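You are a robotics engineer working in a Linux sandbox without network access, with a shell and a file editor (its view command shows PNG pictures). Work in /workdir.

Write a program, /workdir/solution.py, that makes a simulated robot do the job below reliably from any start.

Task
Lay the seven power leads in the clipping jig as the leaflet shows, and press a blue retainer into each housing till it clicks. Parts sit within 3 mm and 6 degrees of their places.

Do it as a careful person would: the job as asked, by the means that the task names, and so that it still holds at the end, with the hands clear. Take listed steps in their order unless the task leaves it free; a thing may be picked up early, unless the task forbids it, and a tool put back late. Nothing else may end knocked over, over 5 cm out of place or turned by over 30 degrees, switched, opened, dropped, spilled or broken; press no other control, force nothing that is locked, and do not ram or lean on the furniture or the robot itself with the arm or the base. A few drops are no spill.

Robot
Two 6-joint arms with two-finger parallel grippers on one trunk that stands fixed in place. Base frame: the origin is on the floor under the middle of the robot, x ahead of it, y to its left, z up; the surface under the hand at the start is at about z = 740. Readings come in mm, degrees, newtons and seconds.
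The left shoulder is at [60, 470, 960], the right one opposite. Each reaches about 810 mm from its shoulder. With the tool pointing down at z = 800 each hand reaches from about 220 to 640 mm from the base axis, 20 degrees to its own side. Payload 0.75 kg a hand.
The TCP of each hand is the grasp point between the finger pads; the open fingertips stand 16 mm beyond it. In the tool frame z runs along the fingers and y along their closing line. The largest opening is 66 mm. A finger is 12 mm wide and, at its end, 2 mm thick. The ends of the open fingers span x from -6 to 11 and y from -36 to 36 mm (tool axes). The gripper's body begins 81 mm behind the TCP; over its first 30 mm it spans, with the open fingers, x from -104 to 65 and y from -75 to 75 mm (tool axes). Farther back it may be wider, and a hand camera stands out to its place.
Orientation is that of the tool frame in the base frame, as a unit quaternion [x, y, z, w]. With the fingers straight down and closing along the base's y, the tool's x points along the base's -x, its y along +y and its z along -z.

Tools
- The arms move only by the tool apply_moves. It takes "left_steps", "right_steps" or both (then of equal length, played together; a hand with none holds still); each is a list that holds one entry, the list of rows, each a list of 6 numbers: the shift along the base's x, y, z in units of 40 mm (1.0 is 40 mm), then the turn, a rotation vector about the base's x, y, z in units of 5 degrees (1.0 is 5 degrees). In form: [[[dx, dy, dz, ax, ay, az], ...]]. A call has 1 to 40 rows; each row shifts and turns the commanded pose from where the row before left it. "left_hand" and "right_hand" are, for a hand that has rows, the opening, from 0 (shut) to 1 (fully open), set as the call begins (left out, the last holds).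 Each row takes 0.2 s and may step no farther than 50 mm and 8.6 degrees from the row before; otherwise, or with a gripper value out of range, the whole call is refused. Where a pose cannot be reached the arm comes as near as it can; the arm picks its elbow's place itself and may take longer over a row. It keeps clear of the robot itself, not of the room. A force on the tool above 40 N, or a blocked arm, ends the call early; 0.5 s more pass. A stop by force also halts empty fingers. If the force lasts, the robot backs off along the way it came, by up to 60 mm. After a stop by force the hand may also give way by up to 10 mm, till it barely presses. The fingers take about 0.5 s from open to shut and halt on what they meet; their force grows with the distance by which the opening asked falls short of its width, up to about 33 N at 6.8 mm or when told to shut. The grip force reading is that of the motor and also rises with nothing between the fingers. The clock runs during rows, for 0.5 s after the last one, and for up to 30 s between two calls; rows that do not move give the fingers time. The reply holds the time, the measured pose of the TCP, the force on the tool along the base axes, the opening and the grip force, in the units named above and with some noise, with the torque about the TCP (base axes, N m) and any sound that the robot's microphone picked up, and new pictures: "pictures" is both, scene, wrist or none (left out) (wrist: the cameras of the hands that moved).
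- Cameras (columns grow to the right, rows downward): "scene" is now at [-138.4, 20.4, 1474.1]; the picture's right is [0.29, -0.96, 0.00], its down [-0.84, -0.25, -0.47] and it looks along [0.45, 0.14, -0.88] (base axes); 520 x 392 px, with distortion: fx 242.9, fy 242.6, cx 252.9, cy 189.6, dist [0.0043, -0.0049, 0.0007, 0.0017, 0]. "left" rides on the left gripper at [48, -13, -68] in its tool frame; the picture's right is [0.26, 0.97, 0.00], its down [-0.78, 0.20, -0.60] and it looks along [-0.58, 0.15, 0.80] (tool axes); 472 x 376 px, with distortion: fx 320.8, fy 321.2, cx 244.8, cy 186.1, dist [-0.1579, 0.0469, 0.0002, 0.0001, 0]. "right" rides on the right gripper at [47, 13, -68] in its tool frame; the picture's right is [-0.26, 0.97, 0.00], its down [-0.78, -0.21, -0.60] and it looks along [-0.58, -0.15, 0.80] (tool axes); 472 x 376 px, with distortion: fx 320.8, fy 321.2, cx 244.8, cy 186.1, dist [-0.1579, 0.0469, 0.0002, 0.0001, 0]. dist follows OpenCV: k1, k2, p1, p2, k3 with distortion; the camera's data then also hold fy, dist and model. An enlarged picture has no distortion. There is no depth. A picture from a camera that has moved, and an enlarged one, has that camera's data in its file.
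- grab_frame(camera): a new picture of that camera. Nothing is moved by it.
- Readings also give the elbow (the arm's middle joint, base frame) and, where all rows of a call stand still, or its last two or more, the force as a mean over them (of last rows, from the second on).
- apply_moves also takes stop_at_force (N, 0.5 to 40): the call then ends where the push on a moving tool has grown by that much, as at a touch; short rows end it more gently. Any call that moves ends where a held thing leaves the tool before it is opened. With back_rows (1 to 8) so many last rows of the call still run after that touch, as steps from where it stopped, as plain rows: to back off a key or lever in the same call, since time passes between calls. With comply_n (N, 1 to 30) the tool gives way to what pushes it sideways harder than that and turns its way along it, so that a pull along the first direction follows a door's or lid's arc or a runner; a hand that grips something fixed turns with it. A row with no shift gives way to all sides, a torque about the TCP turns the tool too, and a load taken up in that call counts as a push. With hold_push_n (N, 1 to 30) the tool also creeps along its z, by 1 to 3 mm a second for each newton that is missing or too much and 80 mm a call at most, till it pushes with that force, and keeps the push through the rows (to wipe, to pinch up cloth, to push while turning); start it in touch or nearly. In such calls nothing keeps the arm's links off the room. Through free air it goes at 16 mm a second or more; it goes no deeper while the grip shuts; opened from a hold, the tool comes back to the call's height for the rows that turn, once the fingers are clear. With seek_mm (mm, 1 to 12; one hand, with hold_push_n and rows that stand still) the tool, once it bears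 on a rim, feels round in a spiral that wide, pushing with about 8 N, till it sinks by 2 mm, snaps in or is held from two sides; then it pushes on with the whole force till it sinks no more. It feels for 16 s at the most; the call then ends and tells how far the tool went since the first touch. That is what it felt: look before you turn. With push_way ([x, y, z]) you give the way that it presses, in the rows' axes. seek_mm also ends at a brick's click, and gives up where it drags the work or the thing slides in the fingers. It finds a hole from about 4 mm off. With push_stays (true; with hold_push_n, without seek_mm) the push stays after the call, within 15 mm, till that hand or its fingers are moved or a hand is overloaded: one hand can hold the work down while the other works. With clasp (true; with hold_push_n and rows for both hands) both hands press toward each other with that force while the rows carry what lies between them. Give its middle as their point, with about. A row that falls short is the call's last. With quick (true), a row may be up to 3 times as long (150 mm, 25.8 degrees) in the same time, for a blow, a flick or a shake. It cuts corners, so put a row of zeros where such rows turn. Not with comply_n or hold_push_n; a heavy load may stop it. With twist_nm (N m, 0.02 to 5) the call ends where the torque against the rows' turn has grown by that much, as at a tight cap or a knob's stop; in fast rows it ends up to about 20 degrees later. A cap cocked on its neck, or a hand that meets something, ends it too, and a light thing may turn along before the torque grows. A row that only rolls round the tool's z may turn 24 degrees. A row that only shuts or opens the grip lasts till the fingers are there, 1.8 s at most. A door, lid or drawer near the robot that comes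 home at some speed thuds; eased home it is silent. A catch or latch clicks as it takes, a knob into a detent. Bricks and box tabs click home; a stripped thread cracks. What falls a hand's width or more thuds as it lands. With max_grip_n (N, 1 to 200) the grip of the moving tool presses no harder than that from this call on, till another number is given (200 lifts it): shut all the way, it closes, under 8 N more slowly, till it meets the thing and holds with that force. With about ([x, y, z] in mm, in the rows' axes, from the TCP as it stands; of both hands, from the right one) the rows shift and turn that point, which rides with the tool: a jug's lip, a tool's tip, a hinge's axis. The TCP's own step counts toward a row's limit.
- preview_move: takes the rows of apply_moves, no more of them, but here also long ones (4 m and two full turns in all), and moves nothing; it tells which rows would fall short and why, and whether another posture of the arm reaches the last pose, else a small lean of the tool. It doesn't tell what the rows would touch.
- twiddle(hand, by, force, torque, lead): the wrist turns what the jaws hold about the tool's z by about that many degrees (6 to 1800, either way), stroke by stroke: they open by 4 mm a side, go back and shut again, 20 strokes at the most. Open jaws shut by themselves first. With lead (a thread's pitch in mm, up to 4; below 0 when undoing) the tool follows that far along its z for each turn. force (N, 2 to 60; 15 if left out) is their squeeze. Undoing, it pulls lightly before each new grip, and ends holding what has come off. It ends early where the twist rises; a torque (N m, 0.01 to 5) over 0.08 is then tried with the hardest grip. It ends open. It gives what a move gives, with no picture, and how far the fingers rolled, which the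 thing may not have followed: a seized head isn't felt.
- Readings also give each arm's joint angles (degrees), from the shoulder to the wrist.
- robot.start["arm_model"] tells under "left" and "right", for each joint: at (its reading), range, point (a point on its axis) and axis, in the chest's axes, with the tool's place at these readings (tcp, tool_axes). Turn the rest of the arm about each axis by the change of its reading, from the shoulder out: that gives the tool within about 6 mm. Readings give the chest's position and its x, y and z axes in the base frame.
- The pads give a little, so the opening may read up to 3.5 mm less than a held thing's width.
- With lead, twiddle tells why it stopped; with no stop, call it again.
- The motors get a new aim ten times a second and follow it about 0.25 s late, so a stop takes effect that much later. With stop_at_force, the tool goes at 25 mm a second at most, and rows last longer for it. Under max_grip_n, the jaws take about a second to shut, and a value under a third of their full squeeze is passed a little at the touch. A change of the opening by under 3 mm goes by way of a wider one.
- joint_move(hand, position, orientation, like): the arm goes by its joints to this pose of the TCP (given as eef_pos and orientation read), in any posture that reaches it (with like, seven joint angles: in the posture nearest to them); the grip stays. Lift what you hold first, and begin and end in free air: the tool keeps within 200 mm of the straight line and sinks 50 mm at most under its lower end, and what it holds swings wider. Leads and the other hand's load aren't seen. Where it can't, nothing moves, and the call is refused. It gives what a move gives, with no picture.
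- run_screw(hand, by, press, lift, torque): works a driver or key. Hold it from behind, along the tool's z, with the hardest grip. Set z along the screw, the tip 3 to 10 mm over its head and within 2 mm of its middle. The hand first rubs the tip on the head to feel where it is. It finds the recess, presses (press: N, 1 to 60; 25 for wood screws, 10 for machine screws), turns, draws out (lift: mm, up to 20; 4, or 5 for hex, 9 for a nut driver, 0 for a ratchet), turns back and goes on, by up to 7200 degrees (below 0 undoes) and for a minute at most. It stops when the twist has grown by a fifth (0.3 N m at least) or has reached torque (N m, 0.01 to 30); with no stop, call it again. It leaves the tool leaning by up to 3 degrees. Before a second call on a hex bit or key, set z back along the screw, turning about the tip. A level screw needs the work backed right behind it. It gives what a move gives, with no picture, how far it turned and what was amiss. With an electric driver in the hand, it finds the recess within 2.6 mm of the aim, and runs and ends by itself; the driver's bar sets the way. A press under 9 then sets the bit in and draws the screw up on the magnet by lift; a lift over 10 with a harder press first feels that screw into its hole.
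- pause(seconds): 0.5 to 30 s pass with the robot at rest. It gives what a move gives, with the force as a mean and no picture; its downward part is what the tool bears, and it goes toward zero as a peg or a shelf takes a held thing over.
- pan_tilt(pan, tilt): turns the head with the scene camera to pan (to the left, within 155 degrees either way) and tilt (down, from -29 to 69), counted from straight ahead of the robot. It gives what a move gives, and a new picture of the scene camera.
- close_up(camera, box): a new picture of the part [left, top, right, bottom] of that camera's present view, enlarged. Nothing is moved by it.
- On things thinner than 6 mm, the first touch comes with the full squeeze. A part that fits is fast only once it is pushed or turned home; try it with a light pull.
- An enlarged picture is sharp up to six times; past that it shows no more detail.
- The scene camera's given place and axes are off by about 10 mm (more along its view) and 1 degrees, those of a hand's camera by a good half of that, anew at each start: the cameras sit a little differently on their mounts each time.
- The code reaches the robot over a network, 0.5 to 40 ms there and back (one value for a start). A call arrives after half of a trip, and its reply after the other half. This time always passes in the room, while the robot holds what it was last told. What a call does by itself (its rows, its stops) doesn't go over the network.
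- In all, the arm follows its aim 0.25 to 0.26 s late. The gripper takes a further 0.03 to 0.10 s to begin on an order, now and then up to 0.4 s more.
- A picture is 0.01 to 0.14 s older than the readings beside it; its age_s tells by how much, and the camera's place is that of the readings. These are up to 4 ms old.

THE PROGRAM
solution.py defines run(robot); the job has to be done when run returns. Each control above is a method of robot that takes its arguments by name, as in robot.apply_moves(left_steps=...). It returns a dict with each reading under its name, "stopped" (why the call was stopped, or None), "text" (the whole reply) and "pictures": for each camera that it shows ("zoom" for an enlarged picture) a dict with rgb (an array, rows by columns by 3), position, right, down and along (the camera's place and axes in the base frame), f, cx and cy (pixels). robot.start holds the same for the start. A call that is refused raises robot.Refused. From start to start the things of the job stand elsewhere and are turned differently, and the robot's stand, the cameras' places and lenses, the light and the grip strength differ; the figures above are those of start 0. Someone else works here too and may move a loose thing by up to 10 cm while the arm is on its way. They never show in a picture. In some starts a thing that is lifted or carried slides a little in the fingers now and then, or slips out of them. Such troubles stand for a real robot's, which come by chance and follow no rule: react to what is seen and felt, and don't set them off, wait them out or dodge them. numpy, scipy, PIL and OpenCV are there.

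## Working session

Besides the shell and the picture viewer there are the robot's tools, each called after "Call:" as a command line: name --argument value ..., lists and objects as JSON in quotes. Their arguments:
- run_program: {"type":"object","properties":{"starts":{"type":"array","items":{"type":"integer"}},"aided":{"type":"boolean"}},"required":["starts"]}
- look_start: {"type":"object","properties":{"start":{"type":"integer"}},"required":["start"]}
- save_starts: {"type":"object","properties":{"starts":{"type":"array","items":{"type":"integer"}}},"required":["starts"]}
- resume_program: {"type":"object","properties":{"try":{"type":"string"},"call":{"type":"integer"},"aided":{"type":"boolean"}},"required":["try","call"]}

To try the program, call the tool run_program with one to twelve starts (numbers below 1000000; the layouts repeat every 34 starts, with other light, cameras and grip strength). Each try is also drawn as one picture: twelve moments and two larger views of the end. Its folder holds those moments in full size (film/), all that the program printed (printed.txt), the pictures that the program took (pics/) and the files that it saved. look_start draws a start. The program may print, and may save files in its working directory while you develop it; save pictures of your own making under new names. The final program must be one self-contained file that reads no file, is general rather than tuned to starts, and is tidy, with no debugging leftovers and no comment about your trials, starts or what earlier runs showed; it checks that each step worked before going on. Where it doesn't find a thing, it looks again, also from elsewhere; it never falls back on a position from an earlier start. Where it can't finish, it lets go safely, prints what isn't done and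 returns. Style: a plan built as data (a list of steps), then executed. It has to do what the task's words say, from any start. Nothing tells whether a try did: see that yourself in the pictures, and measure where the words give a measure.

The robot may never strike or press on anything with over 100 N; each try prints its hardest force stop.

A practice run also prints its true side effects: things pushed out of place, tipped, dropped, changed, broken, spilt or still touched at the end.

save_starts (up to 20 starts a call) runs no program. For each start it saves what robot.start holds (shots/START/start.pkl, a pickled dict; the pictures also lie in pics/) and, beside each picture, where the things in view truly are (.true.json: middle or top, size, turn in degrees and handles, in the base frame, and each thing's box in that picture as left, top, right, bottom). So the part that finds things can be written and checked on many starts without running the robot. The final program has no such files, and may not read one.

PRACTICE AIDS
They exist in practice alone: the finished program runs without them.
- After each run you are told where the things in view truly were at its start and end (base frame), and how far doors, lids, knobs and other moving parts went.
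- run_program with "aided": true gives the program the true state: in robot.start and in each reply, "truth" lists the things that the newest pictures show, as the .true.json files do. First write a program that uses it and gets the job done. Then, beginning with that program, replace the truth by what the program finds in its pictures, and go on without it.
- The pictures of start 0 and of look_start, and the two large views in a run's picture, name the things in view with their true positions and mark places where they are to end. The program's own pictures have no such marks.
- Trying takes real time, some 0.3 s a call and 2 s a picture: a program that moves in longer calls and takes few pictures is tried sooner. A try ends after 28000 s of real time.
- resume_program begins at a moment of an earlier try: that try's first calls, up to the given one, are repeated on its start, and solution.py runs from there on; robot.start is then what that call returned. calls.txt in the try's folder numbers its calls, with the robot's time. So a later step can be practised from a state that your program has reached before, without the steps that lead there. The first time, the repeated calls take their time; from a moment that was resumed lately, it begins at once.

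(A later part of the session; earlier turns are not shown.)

Call:
run_program --starts '[27,28,29,30,31,32,33,127,128,136,137,138]'

```text
start 27: the program ran to its end; ended at 598 s after 558 calls; force stops 0; side effects: none; picture: runs/039_start27/film.png
truly, at the start (base frame, mm): power lead middle [596.0, 169.0, 750.0], turned -112.0 degrees; power lead middle [484.0, 170.0, 750.0], turned -66.0 degrees; power lead middle [535.0, 277.0, 750.0], turned -71.0 degrees; power lead middle [606.0, -192.0, 750.0], turned -95.0 degrees; power lead middle [515.0, -230.0, 750.0], turned -78.0 degrees; power lead middle [630.0, -312.0, 750.0], turned -115.0 degrees; power lead middle [550.0, -330.0, 750.0], turned -91.0 degrees; power lead retainer middle [352.0, 85.0, 754.0], turned -90.0 degrees; power lead retainer middle [349.0, 46.0, 754.0], turned -95.0 degrees; power lead retainer middle [346.0, 5.0, 754.0], turned -91.0 degrees; power lead retainer middle [343.0, -34.0, 754.0], turned -94.0 degrees; power lead retainer middle [341.0, -74.0, 754.0], turned -91.0 degrees; power lead retainer middle [338.0, -114.0, 754.0], turned -92.0 degrees; power lead retainer middle [335.0, -153.0, 754.0], turned -100.0 degrees; retainer rest middle [343.0, -34.0, 745.0], turned -94.0 degrees; pink lead small plug middle [451.0, 364.0, 746.0], turned -90.0 degrees
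truly, at the end (base frame, mm): power lead middle [577.0, 75.0, 758.0], turned -90.0 degrees; power lead middle [577.0, 35.0, 758.0], turned -90.0 degrees; power lead middle [577.0, 115.0, 758.0], turned -90.0 degrees; power lead middle [577.0, -45.0, 758.0], turned -90.0 degrees; power lead middle [577.0, -5.0, 758.0], turned -90.0 degrees; power lead middle [577.0, -85.0, 758.0], turned -90.0 degrees; power lead middle [577.0, -125.0, 758.0], turned -90.0 degrees; power lead retainer middle [572.0, 115.0, 758.0], turned -90.0 degrees; power lead retainer middle [572.0, 75.0, 758.0], turned -90.0 degrees; power lead retainer middle [572.0, 35.0, 759.0], turned -90.0 degrees; orange test lead middle [398.0, 461.0, 743.0]; green test lead middle [398.0, 540.0, 743.0]; pink test lead middle [398.0, 382.0, 743.0]; orange lead small plug middle [451.0, 443.0, 746.0], turned -90.0 degrees; green lead small plug middle [451.0, 522.0, 746.0], turned -90.0 degrees; purple test lead middle [398.0, 619.0, 743.0]

start 28: the program ran to its end; ended at 638 s after 604 calls; force stops 0; side effects: none; picture: runs/039_start28/film.png
truly, at the start (base frame, mm): power lead middle [494.0, 350.0, 750.0], turned -89.0 degrees; power lead middle [596.0, 419.0, 750.0], turned -78.0 degrees; power lead middle [577.0, 483.0, 750.0], turned -112.0 degrees; power lead middle [521.0, 23.0, 750.0], turned -82.0 degrees; power lead middle [549.0, -47.0, 750.0], turned -90.0 degrees; power lead middle [585.0, -104.0, 750.0], turned -85.0 degrees; power lead middle [501.0, -135.0, 750.0], turned -89.0 degrees; power lead retainer middle [363.0, 237.0, 754.0], turned -88.0 degrees; power lead retainer middle [362.0, 198.0, 754.0], turned -93.0 degrees; power lead retainer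 middle [360.0, 157.0, 754.0], turned -89.0 degrees; power lead retainer middle [359.0, 118.0, 754.0], turned -92.0 degrees; power lead retainer middle [358.0, 78.0, 754.0], turned -89.0 degrees; power lead retainer middle [356.0, 38.0, 754.0], turned -90.0 degrees; power lead retainer middle [355.0, -1.0, 754.0], turned -98.0 degrees; retainer rest middle [358.0, 118.0, 745.0], turned -92.0 degrees; leaflet middle [722.0, 161.0, 873.0], turned -96.0 degrees
truly, at the end (base frame, mm): power lead middle [527.0, 235.0, 758.0], turned -90.0 degrees; power lead middle [527.0, 275.0, 758.0], turned -90.0 degrees; power lead middle [527.0, 315.0, 758.0], turned -90.0 degrees; power lead middle [527.0, 195.0, 758.0], turned -90.0 degrees; power lead middle [527.0, 155.0, 758.0], turned -90.0 degrees; power lead middle [527.0, 115.0, 758.0], turned -90.0 degrees; power lead middle [527.0, 75.0, 758.0], turned -90.0 degrees; power lead retainer middle [522.0, 195.0, 758.0], turned -90.0 degrees; power lead retainer middle [522.0, 155.0, 759.0], turned -90.0 degrees; power lead retainer middle [522.0, 115.0, 758.0], turned -90.0 degrees; power lead retainer middle [522.0, 75.0, 758.0], turned -90.0 degrees; pink test lead middle [348.0, 582.0, 743.0]; pink lead small plug middle [401.0, 564.0, 746.0], turned -90.0 degrees; pink lead large plug middle [450.0, 594.0, 747.0], turned -90.0 degrees; orange lead small plug middle [401.0, 643.0, 746.0], turned -90.0 degrees; orange test lead middle [348.0, 661.0, 743.0]

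start 29: the program ran to its end; ended at 571 s after 553 calls; force stops 0; side effects: none; picture: runs/039_start29/film.png
truly, at the start (base frame, mm): power lead middle [518.0, 185.0, 750.0], turned -72.0 degrees; power lead middle [439.0, 246.0, 750.0], turned -116.0 degrees; power lead middle [508.0, 332.0, 750.0], turned -104.0 degrees; power lead middle [373.0, -191.0, 750.0], turned -73.0 degrees; power lead middle [494.0, -230.0, 750.0], turned -85.0 degrees; power lead middle [535.0, -297.0, 750.0], turned -77.0 degrees; power lead middle [452.0, -335.0, 751.0], turned -89.0 degrees; power lead retainer middle [305.0, 215.0, 754.0], turned -96.0 degrees; power lead retainer middle [298.0, 177.0, 754.0], turned -100.0 degrees; power lead retainer middle [292.0, 137.0, 754.0], turned -97.0 degrees; power lead retainer middle [285.0, 98.0, 754.0], turned -99.0 degrees; power lead retainer middle [278.0, 58.0, 754.0], turned -97.0 degrees; power lead retainer middle [272.0, 18.0, 754.0], turned -98.0 degrees; power lead retainer middle [265.0, -20.0, 754.0], turned -106.0 degrees; retainer rest middle [284.0, 98.0, 745.0], turned -100.0 degrees; pink lead small plug middle [351.0, 364.0, 746.0], turned -90.0 degrees
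truly, at the end (base frame, mm): power lead middle [477.0, 35.0, 758.0], turned -90.0 degrees; power lead middle [477.0, 75.0, 758.0], turned -89.0 degrees; power lead middle [476.0, 116.0, 758.0], turned -90.0 degrees; power lead middle [477.0, -5.0, 758.0], turned -90.0 degrees; power lead middle [477.0, -45.0, 758.0], turned -90.0 degrees; power lead middle [477.0, -84.0, 758.0], turned -90.0 degrees; power lead middle [477.0, -124.0, 758.0], turned -90.0 degrees; power lead retainer middle [471.0, 116.0, 758.0], turned -90.0 degrees; power lead retainer middle [472.0, 75.0, 758.0], turned -89.0 degrees; power lead retainer middle [472.0, 35.0, 759.0], turned -90.0 degrees; power lead retainer middle [472.0, -5.0, 759.0], turned -90.0 degrees; power lead retainer middle [472.0, -45.0, 758.0], turned -90.0 degrees; power lead retainer middle [472.0, -84.0, 758.0], turned -90.0 degrees; power lead retainer middle [472.0, -124.0, 758.0], turned -90.0 degrees; orange lead small plug middle [351.0, 443.0, 746.0], turned -90.0 degrees; green lead small plug middle [351.0, 522.0, 746.0], turned -90.0 degrees

start 30: the program ran to its end; ended at 584 s after 565 calls; force stops 0; side effects: none; picture: runs/039_start30/film.png
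truly, at the start (base frame, mm): power lead middle [461.0, 332.0, 750.0], turned -85.0 degrees; power lead middle [570.0, 318.0, 750.0], turned -113.0 degrees; power lead middle [383.0, 429.0, 750.0], turned -88.0 degrees; power lead middle [455.0, -43.0, 750.0], turned -93.0 degrees; power lead middle [345.0, -105.0, 750.0], turned -108.0 degrees; power lead middle [570.0, -70.0, 750.0], turned -62.0 degrees; power lead middle [555.0, -135.0, 750.0], turned -65.0 degrees; power lead retainer middle [314.0, 323.0, 754.0], turned -90.0 degrees; power lead retainer middle [312.0, 284.0, 754.0], turned -95.0 degrees; power lead retainer middle [309.0, 244.0, 754.0], turned -91.0 degrees; power lead retainer middle [306.0, 204.0, 754.0], turned -94.0 degrees; power lead retainer middle [303.0, 164.0, 754.0], turned -91.0 degrees; power lead retainer middle [300.0, 124.0, 754.0], turned -92.0 degrees; power lead retainer middle [298.0, 86.0, 754.0], turned -100.0 degrees; pink lead small plug middle [351.0, 514.0, 746.0], turned -90.0 degrees; pink lead large plug middle [400.0, 544.0, 747.0], turned -90.0 degrees
truly, at the end (base frame, mm): power lead middle [477.0, 225.0, 758.0], turned -90.0 degrees; power lead middle [477.0, 185.0, 758.0], turned -90.0 degrees; power lead middle [476.0, 265.0, 758.0], turned -89.0 degrees; power lead middle [477.0, 145.0, 758.0], turned -90.0 degrees; power lead middle [477.0, 105.0, 758.0], turned -90.0 degrees; power lead middle [477.0, 25.0, 758.0], turned -90.0 degrees; power lead middle [476.0, 65.0, 758.0], turned -90.0 degrees; power lead retainer middle [472.0, 185.0, 759.0], turned -90.0 degrees; power lead retainer middle [472.0, 145.0, 759.0], turned -90.0 degrees; power lead retainer middle [472.0, 105.0, 759.0],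 turned -90.0 degrees; power lead retainer middle [471.0, 65.0, 759.0], turned -90.0 degrees; power lead retainer middle [472.0, 25.0, 758.0], turned -90.0 degrees; pink lead small plug middle [351.0, 514.0, 746.0], turned -90.0 degrees; pink test lead middle [298.0, 532.0, 743.0]; pink lead large plug middle [400.0, 544.0, 747.0], turned -90.0 degrees; orange lead small plug middle [351.0, 593.0, 746.0], turned -90.0 degrees

start 31: the program ran to its end; ended at 634 s after 599 calls; force stops 0; side effects: none; picture: runs/039_start31/film.png
truly, at the start (base frame, mm): power lead middle [615.0, 288.0, 750.0], turned -96.0 degrees; power lead middle [436.0, 314.0, 750.0], turned -55.0 degrees; power lead middle [498.0, 430.0, 750.0], turned -62.0 degrees; power lead middle [443.0, -81.0, 750.0], turned -63.0 degrees; power lead middle [533.0, -148.0, 750.0], turned -94.0 degrees; power lead middle [637.0, -199.0, 750.0], turned -85.0 degrees; power lead middle [461.0, -227.0, 750.0], turned -73.0 degrees; power lead retainer middle [286.0, 169.0, 754.0], turned -84.0 degrees; power lead retainer middle [287.0, 130.0, 754.0], turned -88.0 degrees; power lead retainer middle [289.0, 90.0, 754.0], turned -85.0 degrees; power lead retainer middle [291.0, 50.0, 754.0], turned -87.0 degrees; power lead retainer middle [292.0, 10.0, 754.0], turned -85.0 degrees; power lead retainer middle [294.0, -30.0, 754.0], turned -86.0 degrees; power lead retainer middle [296.0, -69.0, 754.0], turned -93.0 degrees; retainer rest middle [290.0, 50.0, 745.0], turned -88.0 degrees; pink lead small plug middle [401.0, 464.0, 746.0], turned -90.0 degrees
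truly, at the end (base frame, mm): power lead middle [526.0, 135.0, 758.0], turned -92.0 degrees; power lead middle [527.0, 175.0, 758.0], turned -90.0 degrees; power lead middle [526.0, 215.0, 758.0], turned -90.0 degrees; power lead middle [527.0, 95.0, 758.0], turned -90.0 degrees; power lead middle [527.0, 55.0, 758.0], turned -90.0 degrees; power lead middle [526.0, -25.0, 758.0], turned -89.0 degrees; power lead middle [526.0, 15.0, 758.0], turned -90.0 degrees; power lead retainer middle [522.0, 135.0, 758.0], turned -92.0 degrees; power lead retainer middle [522.0, 95.0, 758.0], turned -90.0 degrees; power lead retainer middle [522.0, 55.0, 759.0], turned -90.0 degrees; power lead retainer middle [522.0, 15.0, 759.0], turned -90.0 degrees; power lead retainer middle [521.0, -25.0, 759.0], turned -89.0 degrees; pink test lead middle [348.0, 482.0, 743.0]; pink lead small plug middle [401.0, 464.0, 746.0], turned -90.0 degrees; orange test lead middle [348.0, 561.0, 743.0]; orange lead small plug middle [401.0, 543.0, 746.0], turned -90.0 degrees

start 32: the program ran to its end; ended at 586 s after 552 calls; force stops 0; side effects: none; picture: runs/039_start32/film.png
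truly, at the start (base frame, mm): power lead middle [426.0, 279.0, 750.0], turned -97.0 degrees; power lead middle [425.0, 333.0, 750.0], turned -107.0 degrees; power lead middle [491.0, 410.0, 750.0], turned -74.0 degrees; power lead middle [366.0, -81.0, 750.0], turned -105.0 degrees; power lead middle [457.0, -129.0, 750.0], turned -74.0 degrees; power lead middle [404.0, -193.0, 750.0], turned -92.0 degrees; power lead middle [414.0, -237.0, 750.0], turned -85.0 degrees; power lead retainer middle [236.0, 284.0, 754.0], turned -80.0 degrees; power lead retainer middle [240.0, 245.0, 754.0], turned -85.0 degrees; power lead retainer middle [245.0, 205.0, 754.0], turned -81.0 degrees; power lead retainer middle [249.0, 165.0, 754.0], turned -84.0 degrees; power lead retainer middle [253.0, 125.0, 754.0], turned -81.0 degrees; power lead retainer middle [257.0, 85.0, 754.0], turned -82.0 degrees; power lead retainer middle [261.0, 47.0, 754.0], turned -90.0 degrees; retainer rest middle [248.0, 165.0, 745.0], turned -84.0 degrees; leaflet middle [683.0, 81.0, 873.0], turned -76.0 degrees
truly, at the end (base frame, mm): power lead middle [427.0, 135.0, 758.0], turned -90.0 degrees; power lead middle [427.0, 175.0, 758.0], turned -90.0 degrees; power lead middle [427.0, 215.0, 758.0], turned -90.0 degrees; power lead middle [427.0, 95.0, 758.0], turned -90.0 degrees; power lead middle [427.0, 15.0, 758.0], turned -90.0 degrees; power lead middle [427.0, 55.0, 758.0], turned -90.0 degrees; power lead middle [426.0, -25.0, 758.0], turned -88.0 degrees; power lead retainer middle [422.0, 175.0, 758.0], turned -90.0 degrees; power lead retainer middle [422.0, 135.0, 759.0], turned -90.0 degrees; power lead retainer middle [422.0, 95.0, 758.0], turned -90.0 degrees; power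 lead retainer middle [422.0, 55.0, 758.0], turned -90.0 degrees; power lead retainer middle [422.0, 15.0, 758.0], turned -90.0 degrees; power lead retainer middle [421.0, -25.0, 759.0], turned -88.0 degrees; pink lead large plug middle [350.0, 494.0, 747.0], turned -90.0 degrees; pink lead small plug middle [301.0, 464.0, 746.0], turned -90.0 degrees; orange lead small plug middle [301.0, 543.0, 746.0], turned -90.0 degrees

start 33: the program ran to its end; ended at 657 s after 629 calls; force stops 0; side effects: none; picture: runs/039_start33/film.png
truly, at the start (base frame, mm): power lead middle [495.0, 321.0, 750.0], turned -100.0 degrees; power lead middle [669.0, 376.0, 750.0], turned -103.0 degrees; power lead middle [533.0, 458.0, 750.0], turned -103.0 degrees; power lead middle [540.0, -47.0, 750.0], turned -98.0 degrees; power lead middle [446.0, -97.0, 750.0], turned -88.0 degrees; power lead middle [547.0, -142.0, 750.0], turned -86.0 degrees; power lead middle [538.0, -184.0, 750.0], turned -95.0 degrees; power lead retainer middle [381.0, 268.0, 754.0], turned -87.0 degrees; power lead retainer middle [380.0, 228.0, 754.0], turned -92.0 degrees; power lead retainer middle [379.0, 188.0, 754.0], turned -88.0 degrees; power lead retainer middle [379.0, 148.0, 754.0], turned -91.0 degrees; power lead retainer middle [378.0, 108.0, 754.0], turned -88.0 degrees; power lead retainer middle [377.0, 68.0, 754.0], turned -89.0 degrees; power lead retainer middle [376.0, 29.0, 754.0], turned -97.0 degrees; retainer rest middle [378.0, 148.0, 745.0], turned -91.0 degrees
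truly, at the end (base frame, mm): power lead middle [577.0, 185.0, 758.0], turned -90.0 degrees; power lead middle [577.0, 225.0, 758.0], turned -90.0 degrees; power lead middle [577.0, 265.0, 758.0], turned -90.0 degrees; power lead middle [577.0, 145.0, 758.0], turned -90.0 degrees; power lead middle [577.0, 105.0, 758.0], turned -90.0 degrees; power lead middle [576.0, 65.0, 758.0], turned -91.0 degrees; power lead middle [576.0, 25.0, 758.0], turned -90.0 degrees; power lead retainer middle [572.0, 185.0, 759.0], turned -90.0 degrees; power lead retainer middle [572.0, 145.0, 759.0], turned -90.0 degrees; power lead retainer middle [572.0, 105.0, 758.0], turned -90.0 degrees; power lead retainer middle [571.0, 65.0, 759.0], turned -91.0 degrees; power lead retainer middle [572.0, 25.0, 759.0], turned -90.0 degrees; pink test lead middle [398.0, 532.0, 743.0]; pink lead small plug middle [451.0, 514.0, 746.0], turned -90.0 degrees; orange test lead middle [398.0, 611.0, 743.0]; pink lead large plug middle [500.0, 544.0, 747.0], turned -90.0 degrees

start 127: the program ran to its end; ended at 612 s after 577 calls; force stops 0; side effects: none; picture: runs/039_start127/film.png
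truly, at the start (base frame, mm): power lead middle [491.0, 225.0, 750.0], turned -98.0 degrees; power lead middle [365.0, 278.0, 750.0], turned -106.0 degrees; power lead middle [382.0, 381.0, 750.0], turned -66.0 degrees; power lead middle [470.0, -138.0, 750.0], turned -104.0 degrees; power lead middle [310.0, -169.0, 750.0], turned -74.0 degrees; power lead middle [423.0, -219.0, 750.0], turned -79.0 degrees; power lead middle [426.0, -273.0, 750.0], turned -75.0 degrees; power lead retainer middle [219.0, 128.0, 754.0], turned -78.0 degrees; power lead retainer middle [225.0, 89.0, 754.0], turned -83.0 degrees; power lead retainer middle [231.0, 49.0, 754.0], turned -79.0 degrees; power lead retainer middle [236.0, 10.0, 754.0], turned -82.0 degrees; power lead retainer middle [242.0, -30.0, 754.0], turned -79.0 degrees; power lead retainer middle [248.0, -69.0, 754.0], turned -80.0 degrees; power lead retainer middle [253.0, -108.0, 754.0], turned -88.0 degrees; retainer rest middle [236.0, 10.0, 745.0], turned -82.0 degrees; leaflet middle [687.0, 79.0, 873.0], turned -90.0 degrees
truly, at the end (base frame, mm): power lead middle [427.0, 85.0, 758.0], turned -90.0 degrees; power lead middle [427.0, 125.0, 758.0], turned -91.0 degrees; power lead middle [426.0, 165.0, 758.0], turned -92.0 degrees; power lead middle [426.0, 45.0, 758.0], turned -92.0 degrees; power lead middle [427.0, 5.0, 758.0], turned -90.0 degrees; power lead middle [427.0, -35.0, 758.0], turned -90.0 degrees; power lead middle [427.0, -75.0, 758.0], turned -90.0 degrees; power lead retainer middle [422.0, 125.0, 758.0], turned -91.0 degrees; power lead retainer middle [422.0, 85.0, 758.0], turned -90.0 degrees; power lead retainer middle [421.0, 45.0, 759.0], turned -92.0 degrees; power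 lead retainer middle [422.0, 5.0, 759.0], turned -90.0 degrees; power lead retainer middle [422.0, -35.0, 758.0], turned -90.0 degrees; power lead retainer middle [422.0, -75.0, 758.0], turned -90.0 degrees; orange lead small plug middle [301.0, 493.0, 746.0], turned -90.0 degrees; pink lead large plug middle [350.0, 444.0, 747.0], turned -90.0 degrees; orange lead large plug middle [350.0, 523.0, 747.0], turned -90.0 degrees

start 128: the program ran to its end; ended at 630 s after 597 calls; force stops 0; side effects: none; picture: runs/039_start128/film.png
truly, at the start (base frame, mm): power lead middle [586.0, 204.0, 750.0], turned -103.0 degrees; power lead middle [515.0, 269.0, 750.0], turned -76.0 degrees; power lead middle [639.0, 379.0, 750.0], turned -68.0 degrees; power lead middle [619.0, -117.0, 750.0], turned -88.0 degrees; power lead middle [487.0, -145.0, 750.0], turned -87.0 degrees; power lead middle [643.0, -205.0, 750.0], turned -61.0 degrees; power lead middle [510.0, -254.0, 750.0], turned -54.0 degrees; power lead retainer middle [369.0, 133.0, 754.0], turned -82.0 degrees; power lead retainer middle [373.0, 94.0, 754.0], turned -86.0 degrees; power lead retainer middle [376.0, 54.0, 754.0], turned -82.0 degrees; power lead retainer middle [379.0, 15.0, 754.0], turned -85.0 degrees; power lead retainer middle [383.0, -26.0, 754.0], turned -82.0 degrees; power lead retainer middle [386.0, -65.0, 754.0], turned -83.0 degrees; power lead retainer middle [390.0, -104.0, 754.0], turned -91.0 degrees; retainer rest middle [379.0, 15.0, 745.0], turned -85.0 degrees; pink lead small plug middle [451.0, 414.0, 746.0], turned -90.0 degrees
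truly, at the end (base frame, mm): power lead middle [577.0, 85.0, 758.0], turned -91.0 degrees; power lead middle [577.0, 125.0, 758.0], turned -90.0 degrees; power lead middle [577.0, 165.0, 758.0], turned -91.0 degrees; power lead middle [577.0, 45.0, 758.0], turned -90.0 degrees; power lead middle [577.0, -35.0, 758.0], turned -90.0 degrees; power lead middle [576.0, -75.0, 758.0], turned -88.0 degrees; power lead middle [577.0, 5.0, 758.0], turned -90.0 degrees; power lead retainer middle [572.0, 125.0, 759.0], turned -90.0 degrees; power lead retainer middle [572.0, 85.0, 758.0], turned -91.0 degrees; power lead retainer middle [572.0, 45.0, 759.0], turned -90.0 degrees; power lead retainer middle [572.0, 5.0, 758.0], turned -90.0 degrees; power lead retainer middle [572.0, -35.0, 759.0], turned -90.0 degrees; power lead retainer middle [571.0, -75.0, 759.0], turned -88.0 degrees; orange test lead middle [398.0, 511.0, 743.0]; pink test lead middle [398.0, 432.0, 743.0]; orange lead small plug middle [451.0, 493.0, 746.0], turned -90.0 degrees
lay: the lead is not seen in the fingers

start 136: the program ran to its end; ended at 657 s after 620 calls; force stops 0; side effects: none; picture: runs/039_start136/film.png
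truly, at the start (base frame, mm): power lead middle [526.0, 306.0, 750.0], turned -87.0 degrees; power lead middle [468.0, 411.0, 750.0], turned -92.0 degrees; power lead middle [603.0, 449.0, 750.0], turned -121.0 degrees; power lead middle [545.0, -40.0, 750.0], turned -95.0 degrees; power lead middle [532.0, -87.0, 750.0], turned -99.0 degrees; power lead middle [661.0, -153.0, 750.0], turned -108.0 degrees; power lead middle [536.0, -165.0, 750.0], turned -83.0 degrees; power lead retainer middle [406.0, 210.0, 754.0], turned -98.0 degrees; power lead retainer middle [398.0, 172.0, 754.0], turned -102.0 degrees; power lead retainer middle [390.0, 132.0, 754.0], turned -99.0 degrees; power lead retainer middle [383.0, 93.0, 754.0], turned -101.0 degrees; power lead retainer middle [375.0, 54.0, 754.0], turned -99.0 degrees; power lead retainer middle [367.0, 15.0, 754.0], turned -100.0 degrees; power lead retainer middle [359.0, -23.0, 754.0], turned -107.0 degrees; retainer rest middle [382.0, 94.0, 745.0], turned -101.0 degrees; pink lead small plug middle [451.0, 514.0, 746.0], turned -90.0 degrees
truly, at the end (base frame, mm): power lead middle [577.0, 185.0, 758.0], turned -90.0 degrees; power lead middle [577.0, 225.0, 758.0], turned -90.0 degrees; power lead middle [576.0, 265.0, 759.0], turned -90.0 degrees; power lead middle [577.0, 145.0, 758.0], turned -90.0 degrees; power lead middle [577.0, 105.0, 758.0], turned -90.0 degrees; power lead middle [576.0, 65.0, 759.0], turned -92.0 degrees; power lead middle [576.0, 25.0, 759.0], turned -92.0 degrees; power lead retainer middle [572.0, 185.0, 758.0], turned -90.0 degrees; power lead retainer middle [572.0, 145.0, 758.0], turned -90.0 degrees; power lead retainer middle [572.0, 105.0, 758.0], turned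 -90.0 degrees; power lead retainer middle [571.0, 65.0, 759.0], turned -92.0 degrees; power lead retainer middle [571.0, 25.0, 759.0], turned -92.0 degrees; pink test lead middle [398.0, 532.0, 743.0]; pink lead small plug middle [451.0, 514.0, 746.0], turned -90.0 degrees; orange test lead middle [398.0, 611.0, 743.0]; pink lead large plug middle [500.0, 544.0, 747.0], turned -90.0 degrees

start 137: the program ran to its end; ended at 625 s after 593 calls; force stops 0; side effects: none; picture: runs/039_start137/film.png
truly, at the start (base frame, mm): power lead middle [444.0, 288.0, 750.0], turned -99.0 degrees; power lead middle [461.0, 339.0, 750.0], turned -87.0 degrees; power lead middle [636.0, 344.0, 750.0], turned -56.0 degrees; power lead middle [403.0, -67.0, 750.0], turned -80.0 degrees; power lead middle [340.0, -149.0, 750.0], turned -70.0 degrees; power lead middle [565.0, -214.0, 750.0], turned -54.0 degrees; power lead middle [482.0, -231.0, 750.0], turned -91.0 degrees; power lead retainer middle [254.0, 288.0, 754.0], turned -79.0 degrees; power lead retainer middle [259.0, 249.0, 754.0], turned -83.0 degrees; power lead retainer middle [264.0, 209.0, 754.0], turned -80.0 degrees; power lead retainer middle [270.0, 170.0, 754.0], turned -82.0 degrees; power lead retainer middle [275.0, 130.0, 754.0], turned -80.0 degrees; power lead retainer middle [280.0, 90.0, 754.0], turned -81.0 degrees; power lead retainer middle [285.0, 52.0, 754.0], turned -89.0 degrees; retainer rest middle [269.0, 170.0, 745.0], turned -83.0 degrees; pink lead small plug middle [351.0, 464.0, 746.0], turned -90.0 degrees
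truly, at the end (base frame, mm): power lead middle [477.0, 135.0, 758.0], turned -90.0 degrees; power lead middle [477.0, 175.0, 758.0], turned -90.0 degrees; power lead middle [477.0, 215.0, 758.0], turned -90.0 degrees; power lead middle [477.0, 95.0, 758.0], turned -90.0 degrees; power lead middle [477.0, 55.0, 758.0], turned -90.0 degrees; power lead middle [477.0, 15.0, 758.0], turned -90.0 degrees; power lead middle [477.0, -25.0, 758.0], turned -90.0 degrees; power lead retainer middle [472.0, 175.0, 758.0], turned -90.0 degrees; power lead retainer middle [472.0, 135.0, 759.0], turned -90.0 degrees; power lead retainer middle [472.0, 95.0, 758.0], turned -90.0 degrees; power lead retainer middle [472.0, 55.0, 758.0], turned -90.0 degrees; power lead retainer middle [472.0, 15.0, 758.0], turned -90.0 degrees; power lead retainer middle [472.0, -25.0, 758.0], turned -90.0 degrees; pink lead small plug middle [351.0, 464.0, 746.0], turned -90.0 degrees; pink test lead middle [298.0, 482.0, 743.0]; orange lead small plug middle [351.0, 543.0, 746.0], turned -90.0 degrees

start 138: the program ran to its end; ended at 717 s after 682 calls; force stops 0; side effects: none; picture: runs/039_start138/film.png
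truly, at the start (base frame, mm): power lead middle [578.0, 318.0, 750.0], turned -119.0 degrees; power lead middle [514.0, 395.0, 750.0], turned -92.0 degrees; power lead middle [588.0, 467.0, 750.0], turned -119.0 degrees; power lead middle [443.0, -28.0, 750.0], turned -92.0 degrees; power lead middle [431.0, -100.0, 750.0], turned -61.0 degrees; power lead middle [626.0, -155.0, 750.0], turned -98.0 degrees; power lead middle [612.0, -91.0, 750.0], turned -97.0 degrees; power lead retainer middle [324.0, 328.0, 754.0], turned -77.0 degrees; power lead retainer middle [330.0, 289.0, 754.0], turned -82.0 degrees; power lead retainer middle [336.0, 249.0, 754.0], turned -78.0 degrees; power lead retainer middle [342.0, 210.0, 754.0], turned -81.0 degrees; power lead retainer middle [349.0, 170.0, 754.0], turned -78.0 degrees; power lead retainer middle [355.0, 130.0, 754.0], turned -79.0 degrees; power lead retainer middle [361.0, 92.0, 754.0], turned -87.0 degrees; retainer rest middle [342.0, 210.0, 745.0], turned -81.0 degrees; pink lead small plug middle [401.0, 514.0, 746.0], turned -90.0 degrees
truly, at the end (base frame, mm): power lead middle [527.0, 185.0, 758.0], turned -91.0 degrees; power lead middle [526.0, 225.0, 758.0], turned -88.0 degrees; power lead middle [527.0, 265.0, 758.0], turned -90.0 degrees; power lead middle [527.0, 145.0, 758.0], turned -90.0 degrees; power lead middle [527.0, 65.0, 758.0], turned -90.0 degrees; power lead middle [527.0, 25.0, 758.0], turned -92.0 degrees; power lead middle [527.0, 105.0, 758.0], turned -90.0 degrees; power lead retainer middle [522.0, 185.0, 759.0], turned -91.0 degrees; power lead retainer middle [522.0, 145.0, 758.0], turned -90.0 degrees; power lead retainer middle [522.0, 105.0, 758.0], turned -90.0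 degrees; power lead retainer middle [522.0, 65.0, 759.0], turned -90.0 degrees; power lead retainer middle [522.0, 25.0, 758.0], turned -92.0 degrees; pink test lead middle [348.0, 532.0, 743.0]; pink lead small plug middle [401.0, 514.0, 746.0], turned -90.0 degrees; orange lead small plug middle [401.0, 593.0, 746.0], turned -90.0 degrees; pink lead large plug middle [450.0, 544.0, 747.0], turned -90.0 degrees
```

```bash
cd /workdir; ls runs/039_start128; ls runs/039_start128/film; ls runs/039_start128/pics | wc -l; ls runs/039_start128/pics | tail -5; head -5 runs/039_start128/calls.txt | cut -c1-300; for d in runs/039_*; do echo $d snaps $(grep -c snap $d/calls.txt) pops $(grep -c pop $d/calls.txt) thuds $(grep -c thud $d/calls.txt) printed: $(cat $d/printed.txt | head -3); done; cat dev/ev.sh; cat dev/mont.py
```

```text
calls.txt
film
film.png
pics
printed.txt
solution.py
00_0s.png
01_30s.png
02_52s.png
03_90s.png
04_113s.png
05_164s.png
06_203s.png
07_275s.png
08_341s.png
09_470s.png
10_549s.png
11_630s.png
358
639_zoom.png
642_right.json
642_right.png
643_zoom.json
643_zoom.png
1 1.8 s joint_move
2 3.7 s joint_move
3 4.9 s pan_tilt
4 4.9 s grab_frame
5 4.9 s close_up
runs/039_start127 snaps 0 pops 0 thuds 0 printed:
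runs/039_start128 snaps 0 pops 0 thuds 0 printed: lay: the lead is not seen in the fingers
runs/039_start136 snaps 0 pops 0 thuds 0 printed:
runs/039_start137 snaps 0 pops 0 thuds 0 printed:
runs/039_start138 snaps 0 pops 0 thuds 0 printed:
runs/039_start27 snaps 0 pops 0 thuds 0 printed:
runs/039_start28 snaps 0 pops 0 thuds 0 printed:
runs/039_start29 snaps 0 pops 0 thuds 0 printed:
runs/039_start30 snaps 0 pops 0 thuds 0 printed:
runs/039_start31 snaps 0 pops 0 thuds 0 printed:
runs/039_start32 snaps 0 pops 0 thuds 0 printed:
runs/039_start33 snaps 0 pops 0 thuds 0 printed:
#!/bin/bash
# events of runs: ev.sh RUNNUMBER [max lines]
for d in /workdir/runs/$1_*; do echo "== $(basename $d) snaps $(grep -c 'heard snap' $d/printed.txt) relays $(grep -c RELAY $d/printed.txt)"; grep -E '^[a-z_]+: |!!|EXPECTED| press |False|Trace|Error|not done' $d/printed.txt | grep -v 'heard snap' | cut -c1-150 | head -${2:-14}; done
import sys,cv2,numpy as np
out=sys.argv[1];nc=int(sys.argv[2]);sc=float(sys.argv[3]);fs=sys.argv[4:]
ims=[]
for f in fs:
    im=cv2.imread(f)
    if sc!=1: im=cv2.resize(im,None,fx=sc,fy=sc,interpolation=cv2.INTER_AREA if sc<1 else cv2.INTER_CUBIC)
    cv2.putText(im,f.split('/')[-1][:-4],(3,14),0,0.5,(0,255,255),1);ims.append(im)
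H=max(i.shape[0] for i in ims);W=max(i.shape[1] for i in ims)
nr=-(-len(ims)//nc);M=np.zeros((nr*H,nc*W,3),np.uint8)
for k,i in enumerate(ims): M[k//nc*H:k//nc*H+i.shape[0],k%nc*W:k%nc*W+i.shape[1]]=i
cv2.imwrite(out,M)
```

View /workdir/runs/039_start27/film.png

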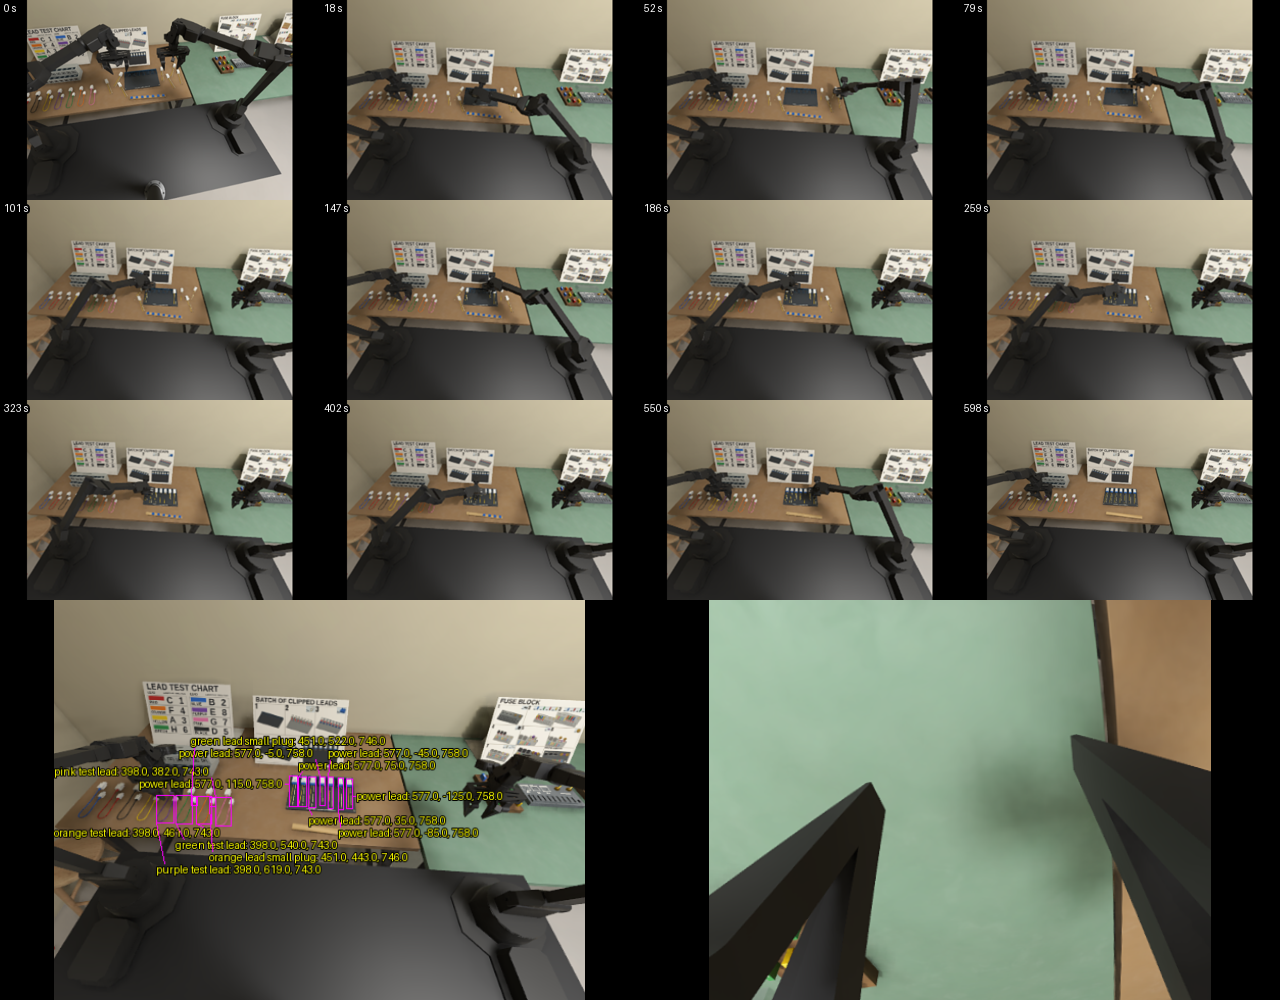

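```bash
cd /workdir; python3 - <<'E'
import glob,cv2,numpy as np
def sheet(starts,out):
    rows=[]
    for s in starts:
        fs=sorted(glob.glob(f'runs/039_start{s}/pics/*_zoom.png'),key=lambda f:int(f.split('/')[-1].split('_')[0]))[-7:]
        ims=[]
        for f in fs:
            im=cv2.imread(f);h,w=im.shape[:2]
            im=cv2.resize(im[int(h*.12):int(h*.88),int(w*.18):int(w*.82)],(220,208),interpolation=cv2.INTER_AREA)
            cv2.putText(im,f"{s}:{f.split('/')[-1][:3]}",(3,14),0,0.5,(0,255,255),1);ims.append(im)
        rows.append(np.hstack(ims))
    cv2.imwrite(out,np.vstack(rows))
sheet([27,28,29,30,31,32],'/tmp/endA.png');sheet([33,127,128,136,137,138],'/tmp/endB.png')
E
```

```text
(no output)
```

View /tmp/endA.png

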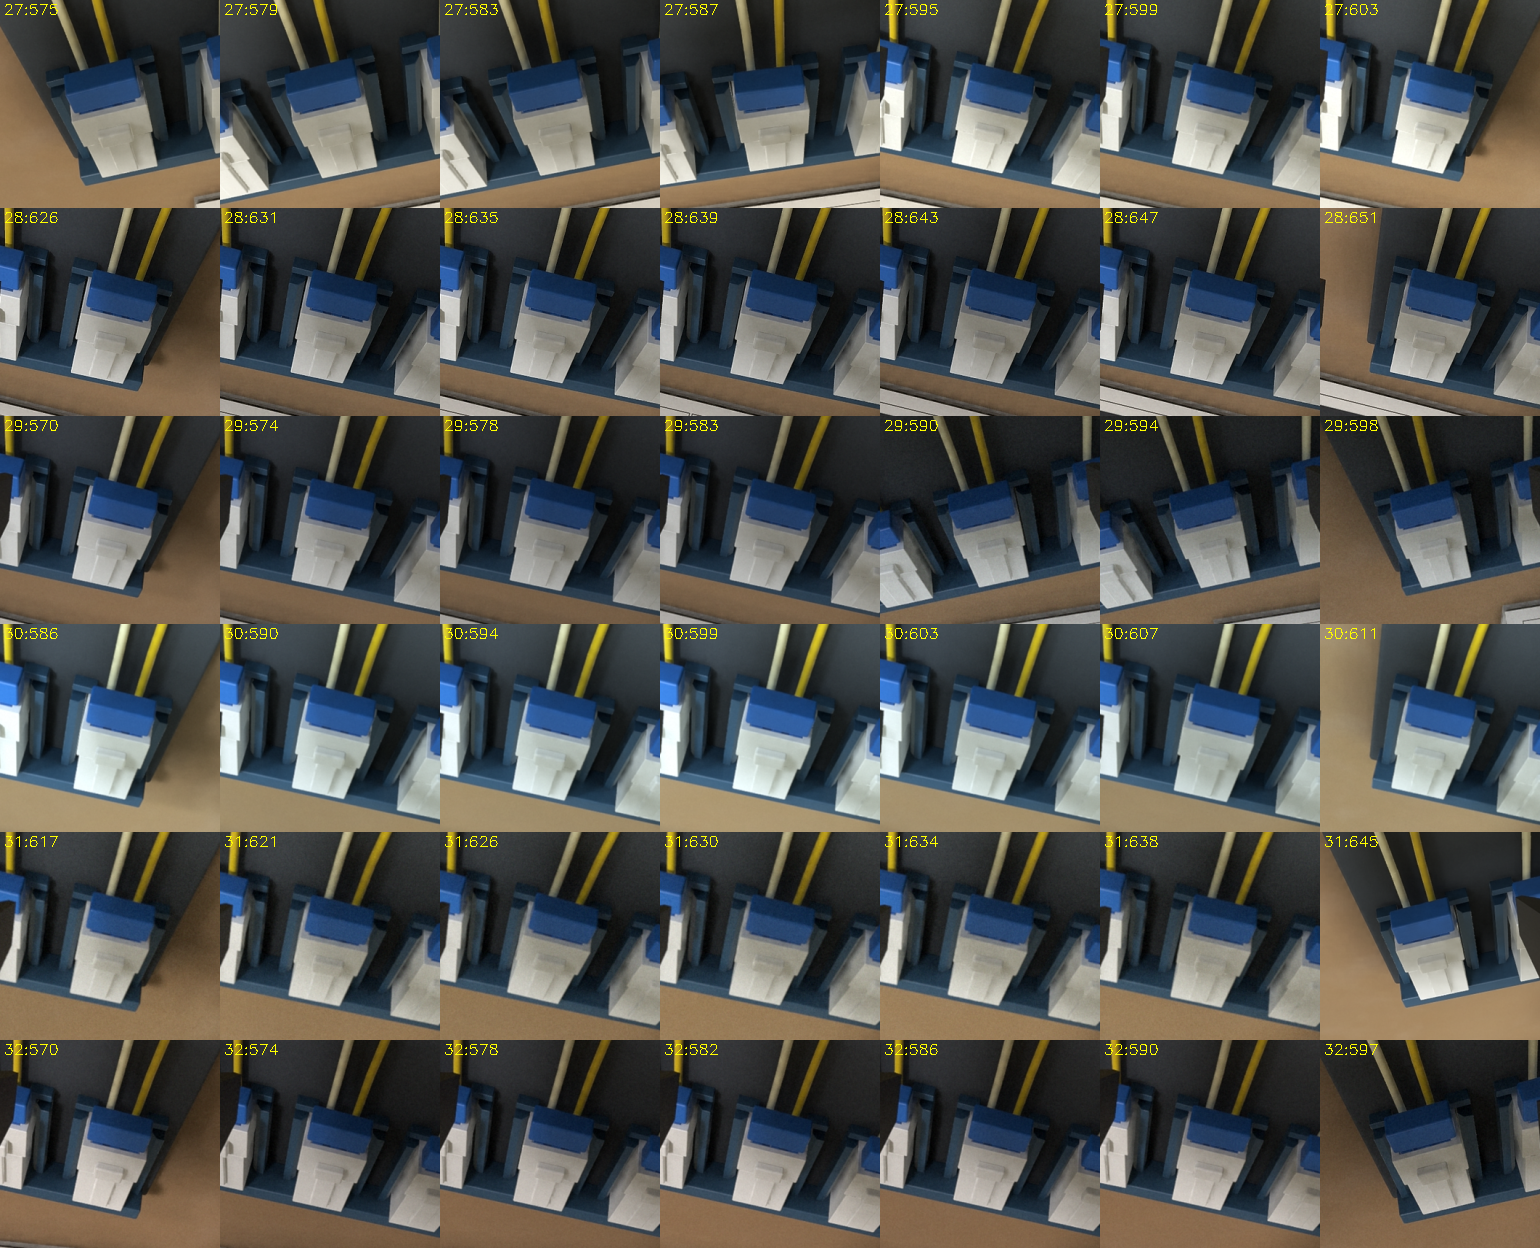

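View /tmp/endB.png

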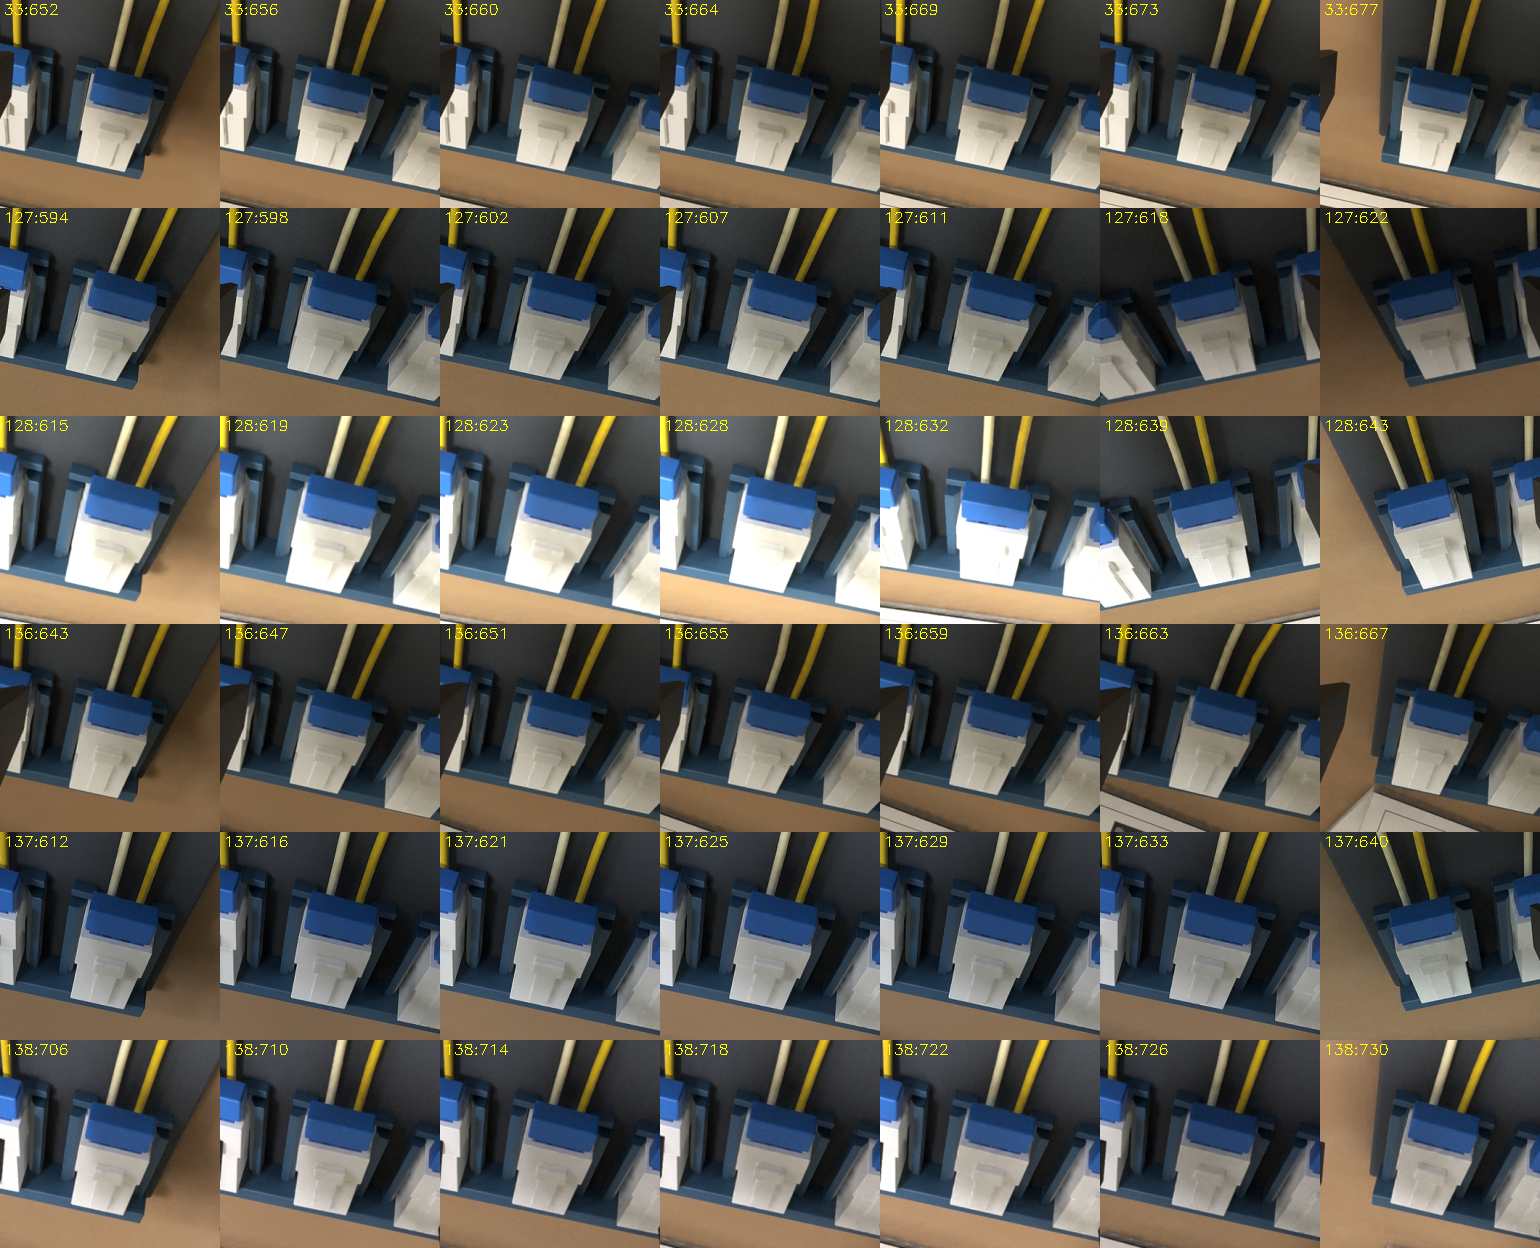

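```bash
cd /workdir; grep -n -E 'close_up' runs/039_start128/calls.txt | awk '{print $1,$2}' | tr '\n' ' ' | cut -c1-1500; echo; ls runs/039_start128/pics | grep png | tr '\n' ' ' | cut -c1-2200
```

```text
5:5 4.9 6:6 4.9 7:7 5.0 8:8 5.0 9:9 5.0 10:10 5.0 50:50 48.1 52:52 50.0 57:57 55.9 61:61 62.9 74:74 76.0 79:79 82.9 81:81 84.9 85:85 90.0 89:89 95.3 102:102 108.2 107:107 114.1 109:109 116.0 113:113 121.1 117:117 126.4 130:130 139.3 136:136 148.3 138:138 150.3 146:146 158.9 150:150 165.8 163:163 178.9 168:168 185.1 170:170 187.1 178:178 195.4 181:181 201.2 191:191 215.1 193:193 217.3 197:197 222.6 206:206 234.2 207:207 234.2 208:208 234.3 209:209 234.3 210:210 234.3 211:211 234.3 215:215 240.6 217:217 242.6 222:222 248.5 226:226 252.7 239:239 266.1 245:245 274.6 247:247 276.8 251:251 282.2 255:255 287.3 268:268 300.5 273:273 307.4 275:275 309.6 279:279 314.9 283:283 323.5 296:296 336.8 301:301 346.9 303:303 349.1 307:307 354.3 310:310 357.6 314:314 360.8 335:335 377.3 340:340 384.2 342:342 386.3 346:346 391.5 349:349 394.8 353:353 398.2 373:373 414.1 378:378 420.8 380:380 422.9 384:384 427.7 387:387 431.4 391:391 434.6 411:411 450.5 417:417 459.2 419:419 461.4 423:423 466.6 426:426 470.1 430:430 473.6 450:450 489.7 455:455 495.3 457:457 497.5 462:462 503.4 465:465 507.0 469:469 510.3 488:488 525.6 493:493 531.4 495:495 533.6 499:499 538.8 502:502 542.4 506:506 545.6 526:526 561.8 531:531 567.6 533:533 569.8 537:537 575.1 540:540 578.6 544:544 581.9 564:564 597.8 568:568 600.8 572:572 604.0 576:576 607.3 580:580 610.5 584:584 613.7 591:591 623.1 595:595 626.5 

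000_left.png 000_right.png 000_scene.png 003_scene.png 004_scene.png 005_zoom.png 006_zoom.png 007_zoom.png 008_zoom.png 009_zoom.png 010_zoom.png 012_right.png 016_right.png 019_right.png 023_right.png 026_right.png 030_right.png 034_left.png 038_left.png 041_left.png 045_left.png 048_left.png 052_left.png 056_left.png 057_zoom.png 059_zoom.png 065_zoom.png 069_left.png 070_zoom.png 084_left.png 085_zoom.png 090_left.png 091_zoom.png 094_zoom.png 099_zoom.png 103_left.png 104_zoom.png 118_left.png 119_zoom.png 124_left.png 125_zoom.png 127_zoom.png 132_zoom.png 135_left.png 136_zoom.png 150_left.png 151_zoom.png 157_right.png 158_zoom.png 160_zoom.png 169_zoom.png 173_right.png 174_zoom.png 187_right.png 188_zoom.png 193_right.png 194_zoom.png 196_zoom.png 205_zoom.png 208_zoom.png 219_left.png 220_zoom.png 222_zoom.png 226_zoom.png 235_scene.png 236_zoom.png 237_zoom.png 238_zoom.png 239_zoom.png 240_zoom.png 241_zoom.png 244_left.png 245_zoom.png 247_zoom.png 253_zoom.png 256_left.png 257_zoom.png 270_left.png 271_zoom.png 276_right.png 277_zoom.png 280_zoom.png 284_zoom.png 287_right.png 288_zoom.png 301_right.png 302_zoom.png 307_right.png 308_zoom.png 310_zoom.png 314_zoom.png 318_right.png 319_zoom.png 331_right.png 332_zoom.png 337_right.png 338_zoom.png 340_zoom.png 344_zoom.png 346_right.png 347_zoom.png 351_right.png 352_zoom.png 372_right.png 373_zoom.png 378_right.png 379_zoom.png 381_zoom.png 385_zoom.png 387_right.png 388_zoom.png 391_right.png 392_zoom.png 412_right.png 413_zoom.png 417_right.png 418_zoom.png 421_zoom.png 425_zoom.png 427_right.png 428_zoom.png 431_right.png 432_zoom.png 452_right.png 453_zoom.png 458_left.png 459_zoom.png 461_zoom.png 465_zoom.png 468_left.png 469_zoom.png 472_left.png 473_zoom.png 492_left.png 493_zoom.png 498_left.png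 499_zoom.png 501_zoom.png 506_zoom.png 508_left.png 509_zoom.png 512_left.png 513_zoom.png 532_left.png 533_zoom.png 537_left.png 538_zoom.png 540_zoom.png 544_zoom.png 546_left.png 547_zoom.png 550_left.png 551_zoom.png 571_left.png 572_zoom.png 576_left.png 577_zoom.png 579_zoom.png 583_zoom.png 586_left.png 587_zoom.png 590_left.png 591_zoom.png 610_left.png 611_zoom.png 614_left.png 615_zoom.
```

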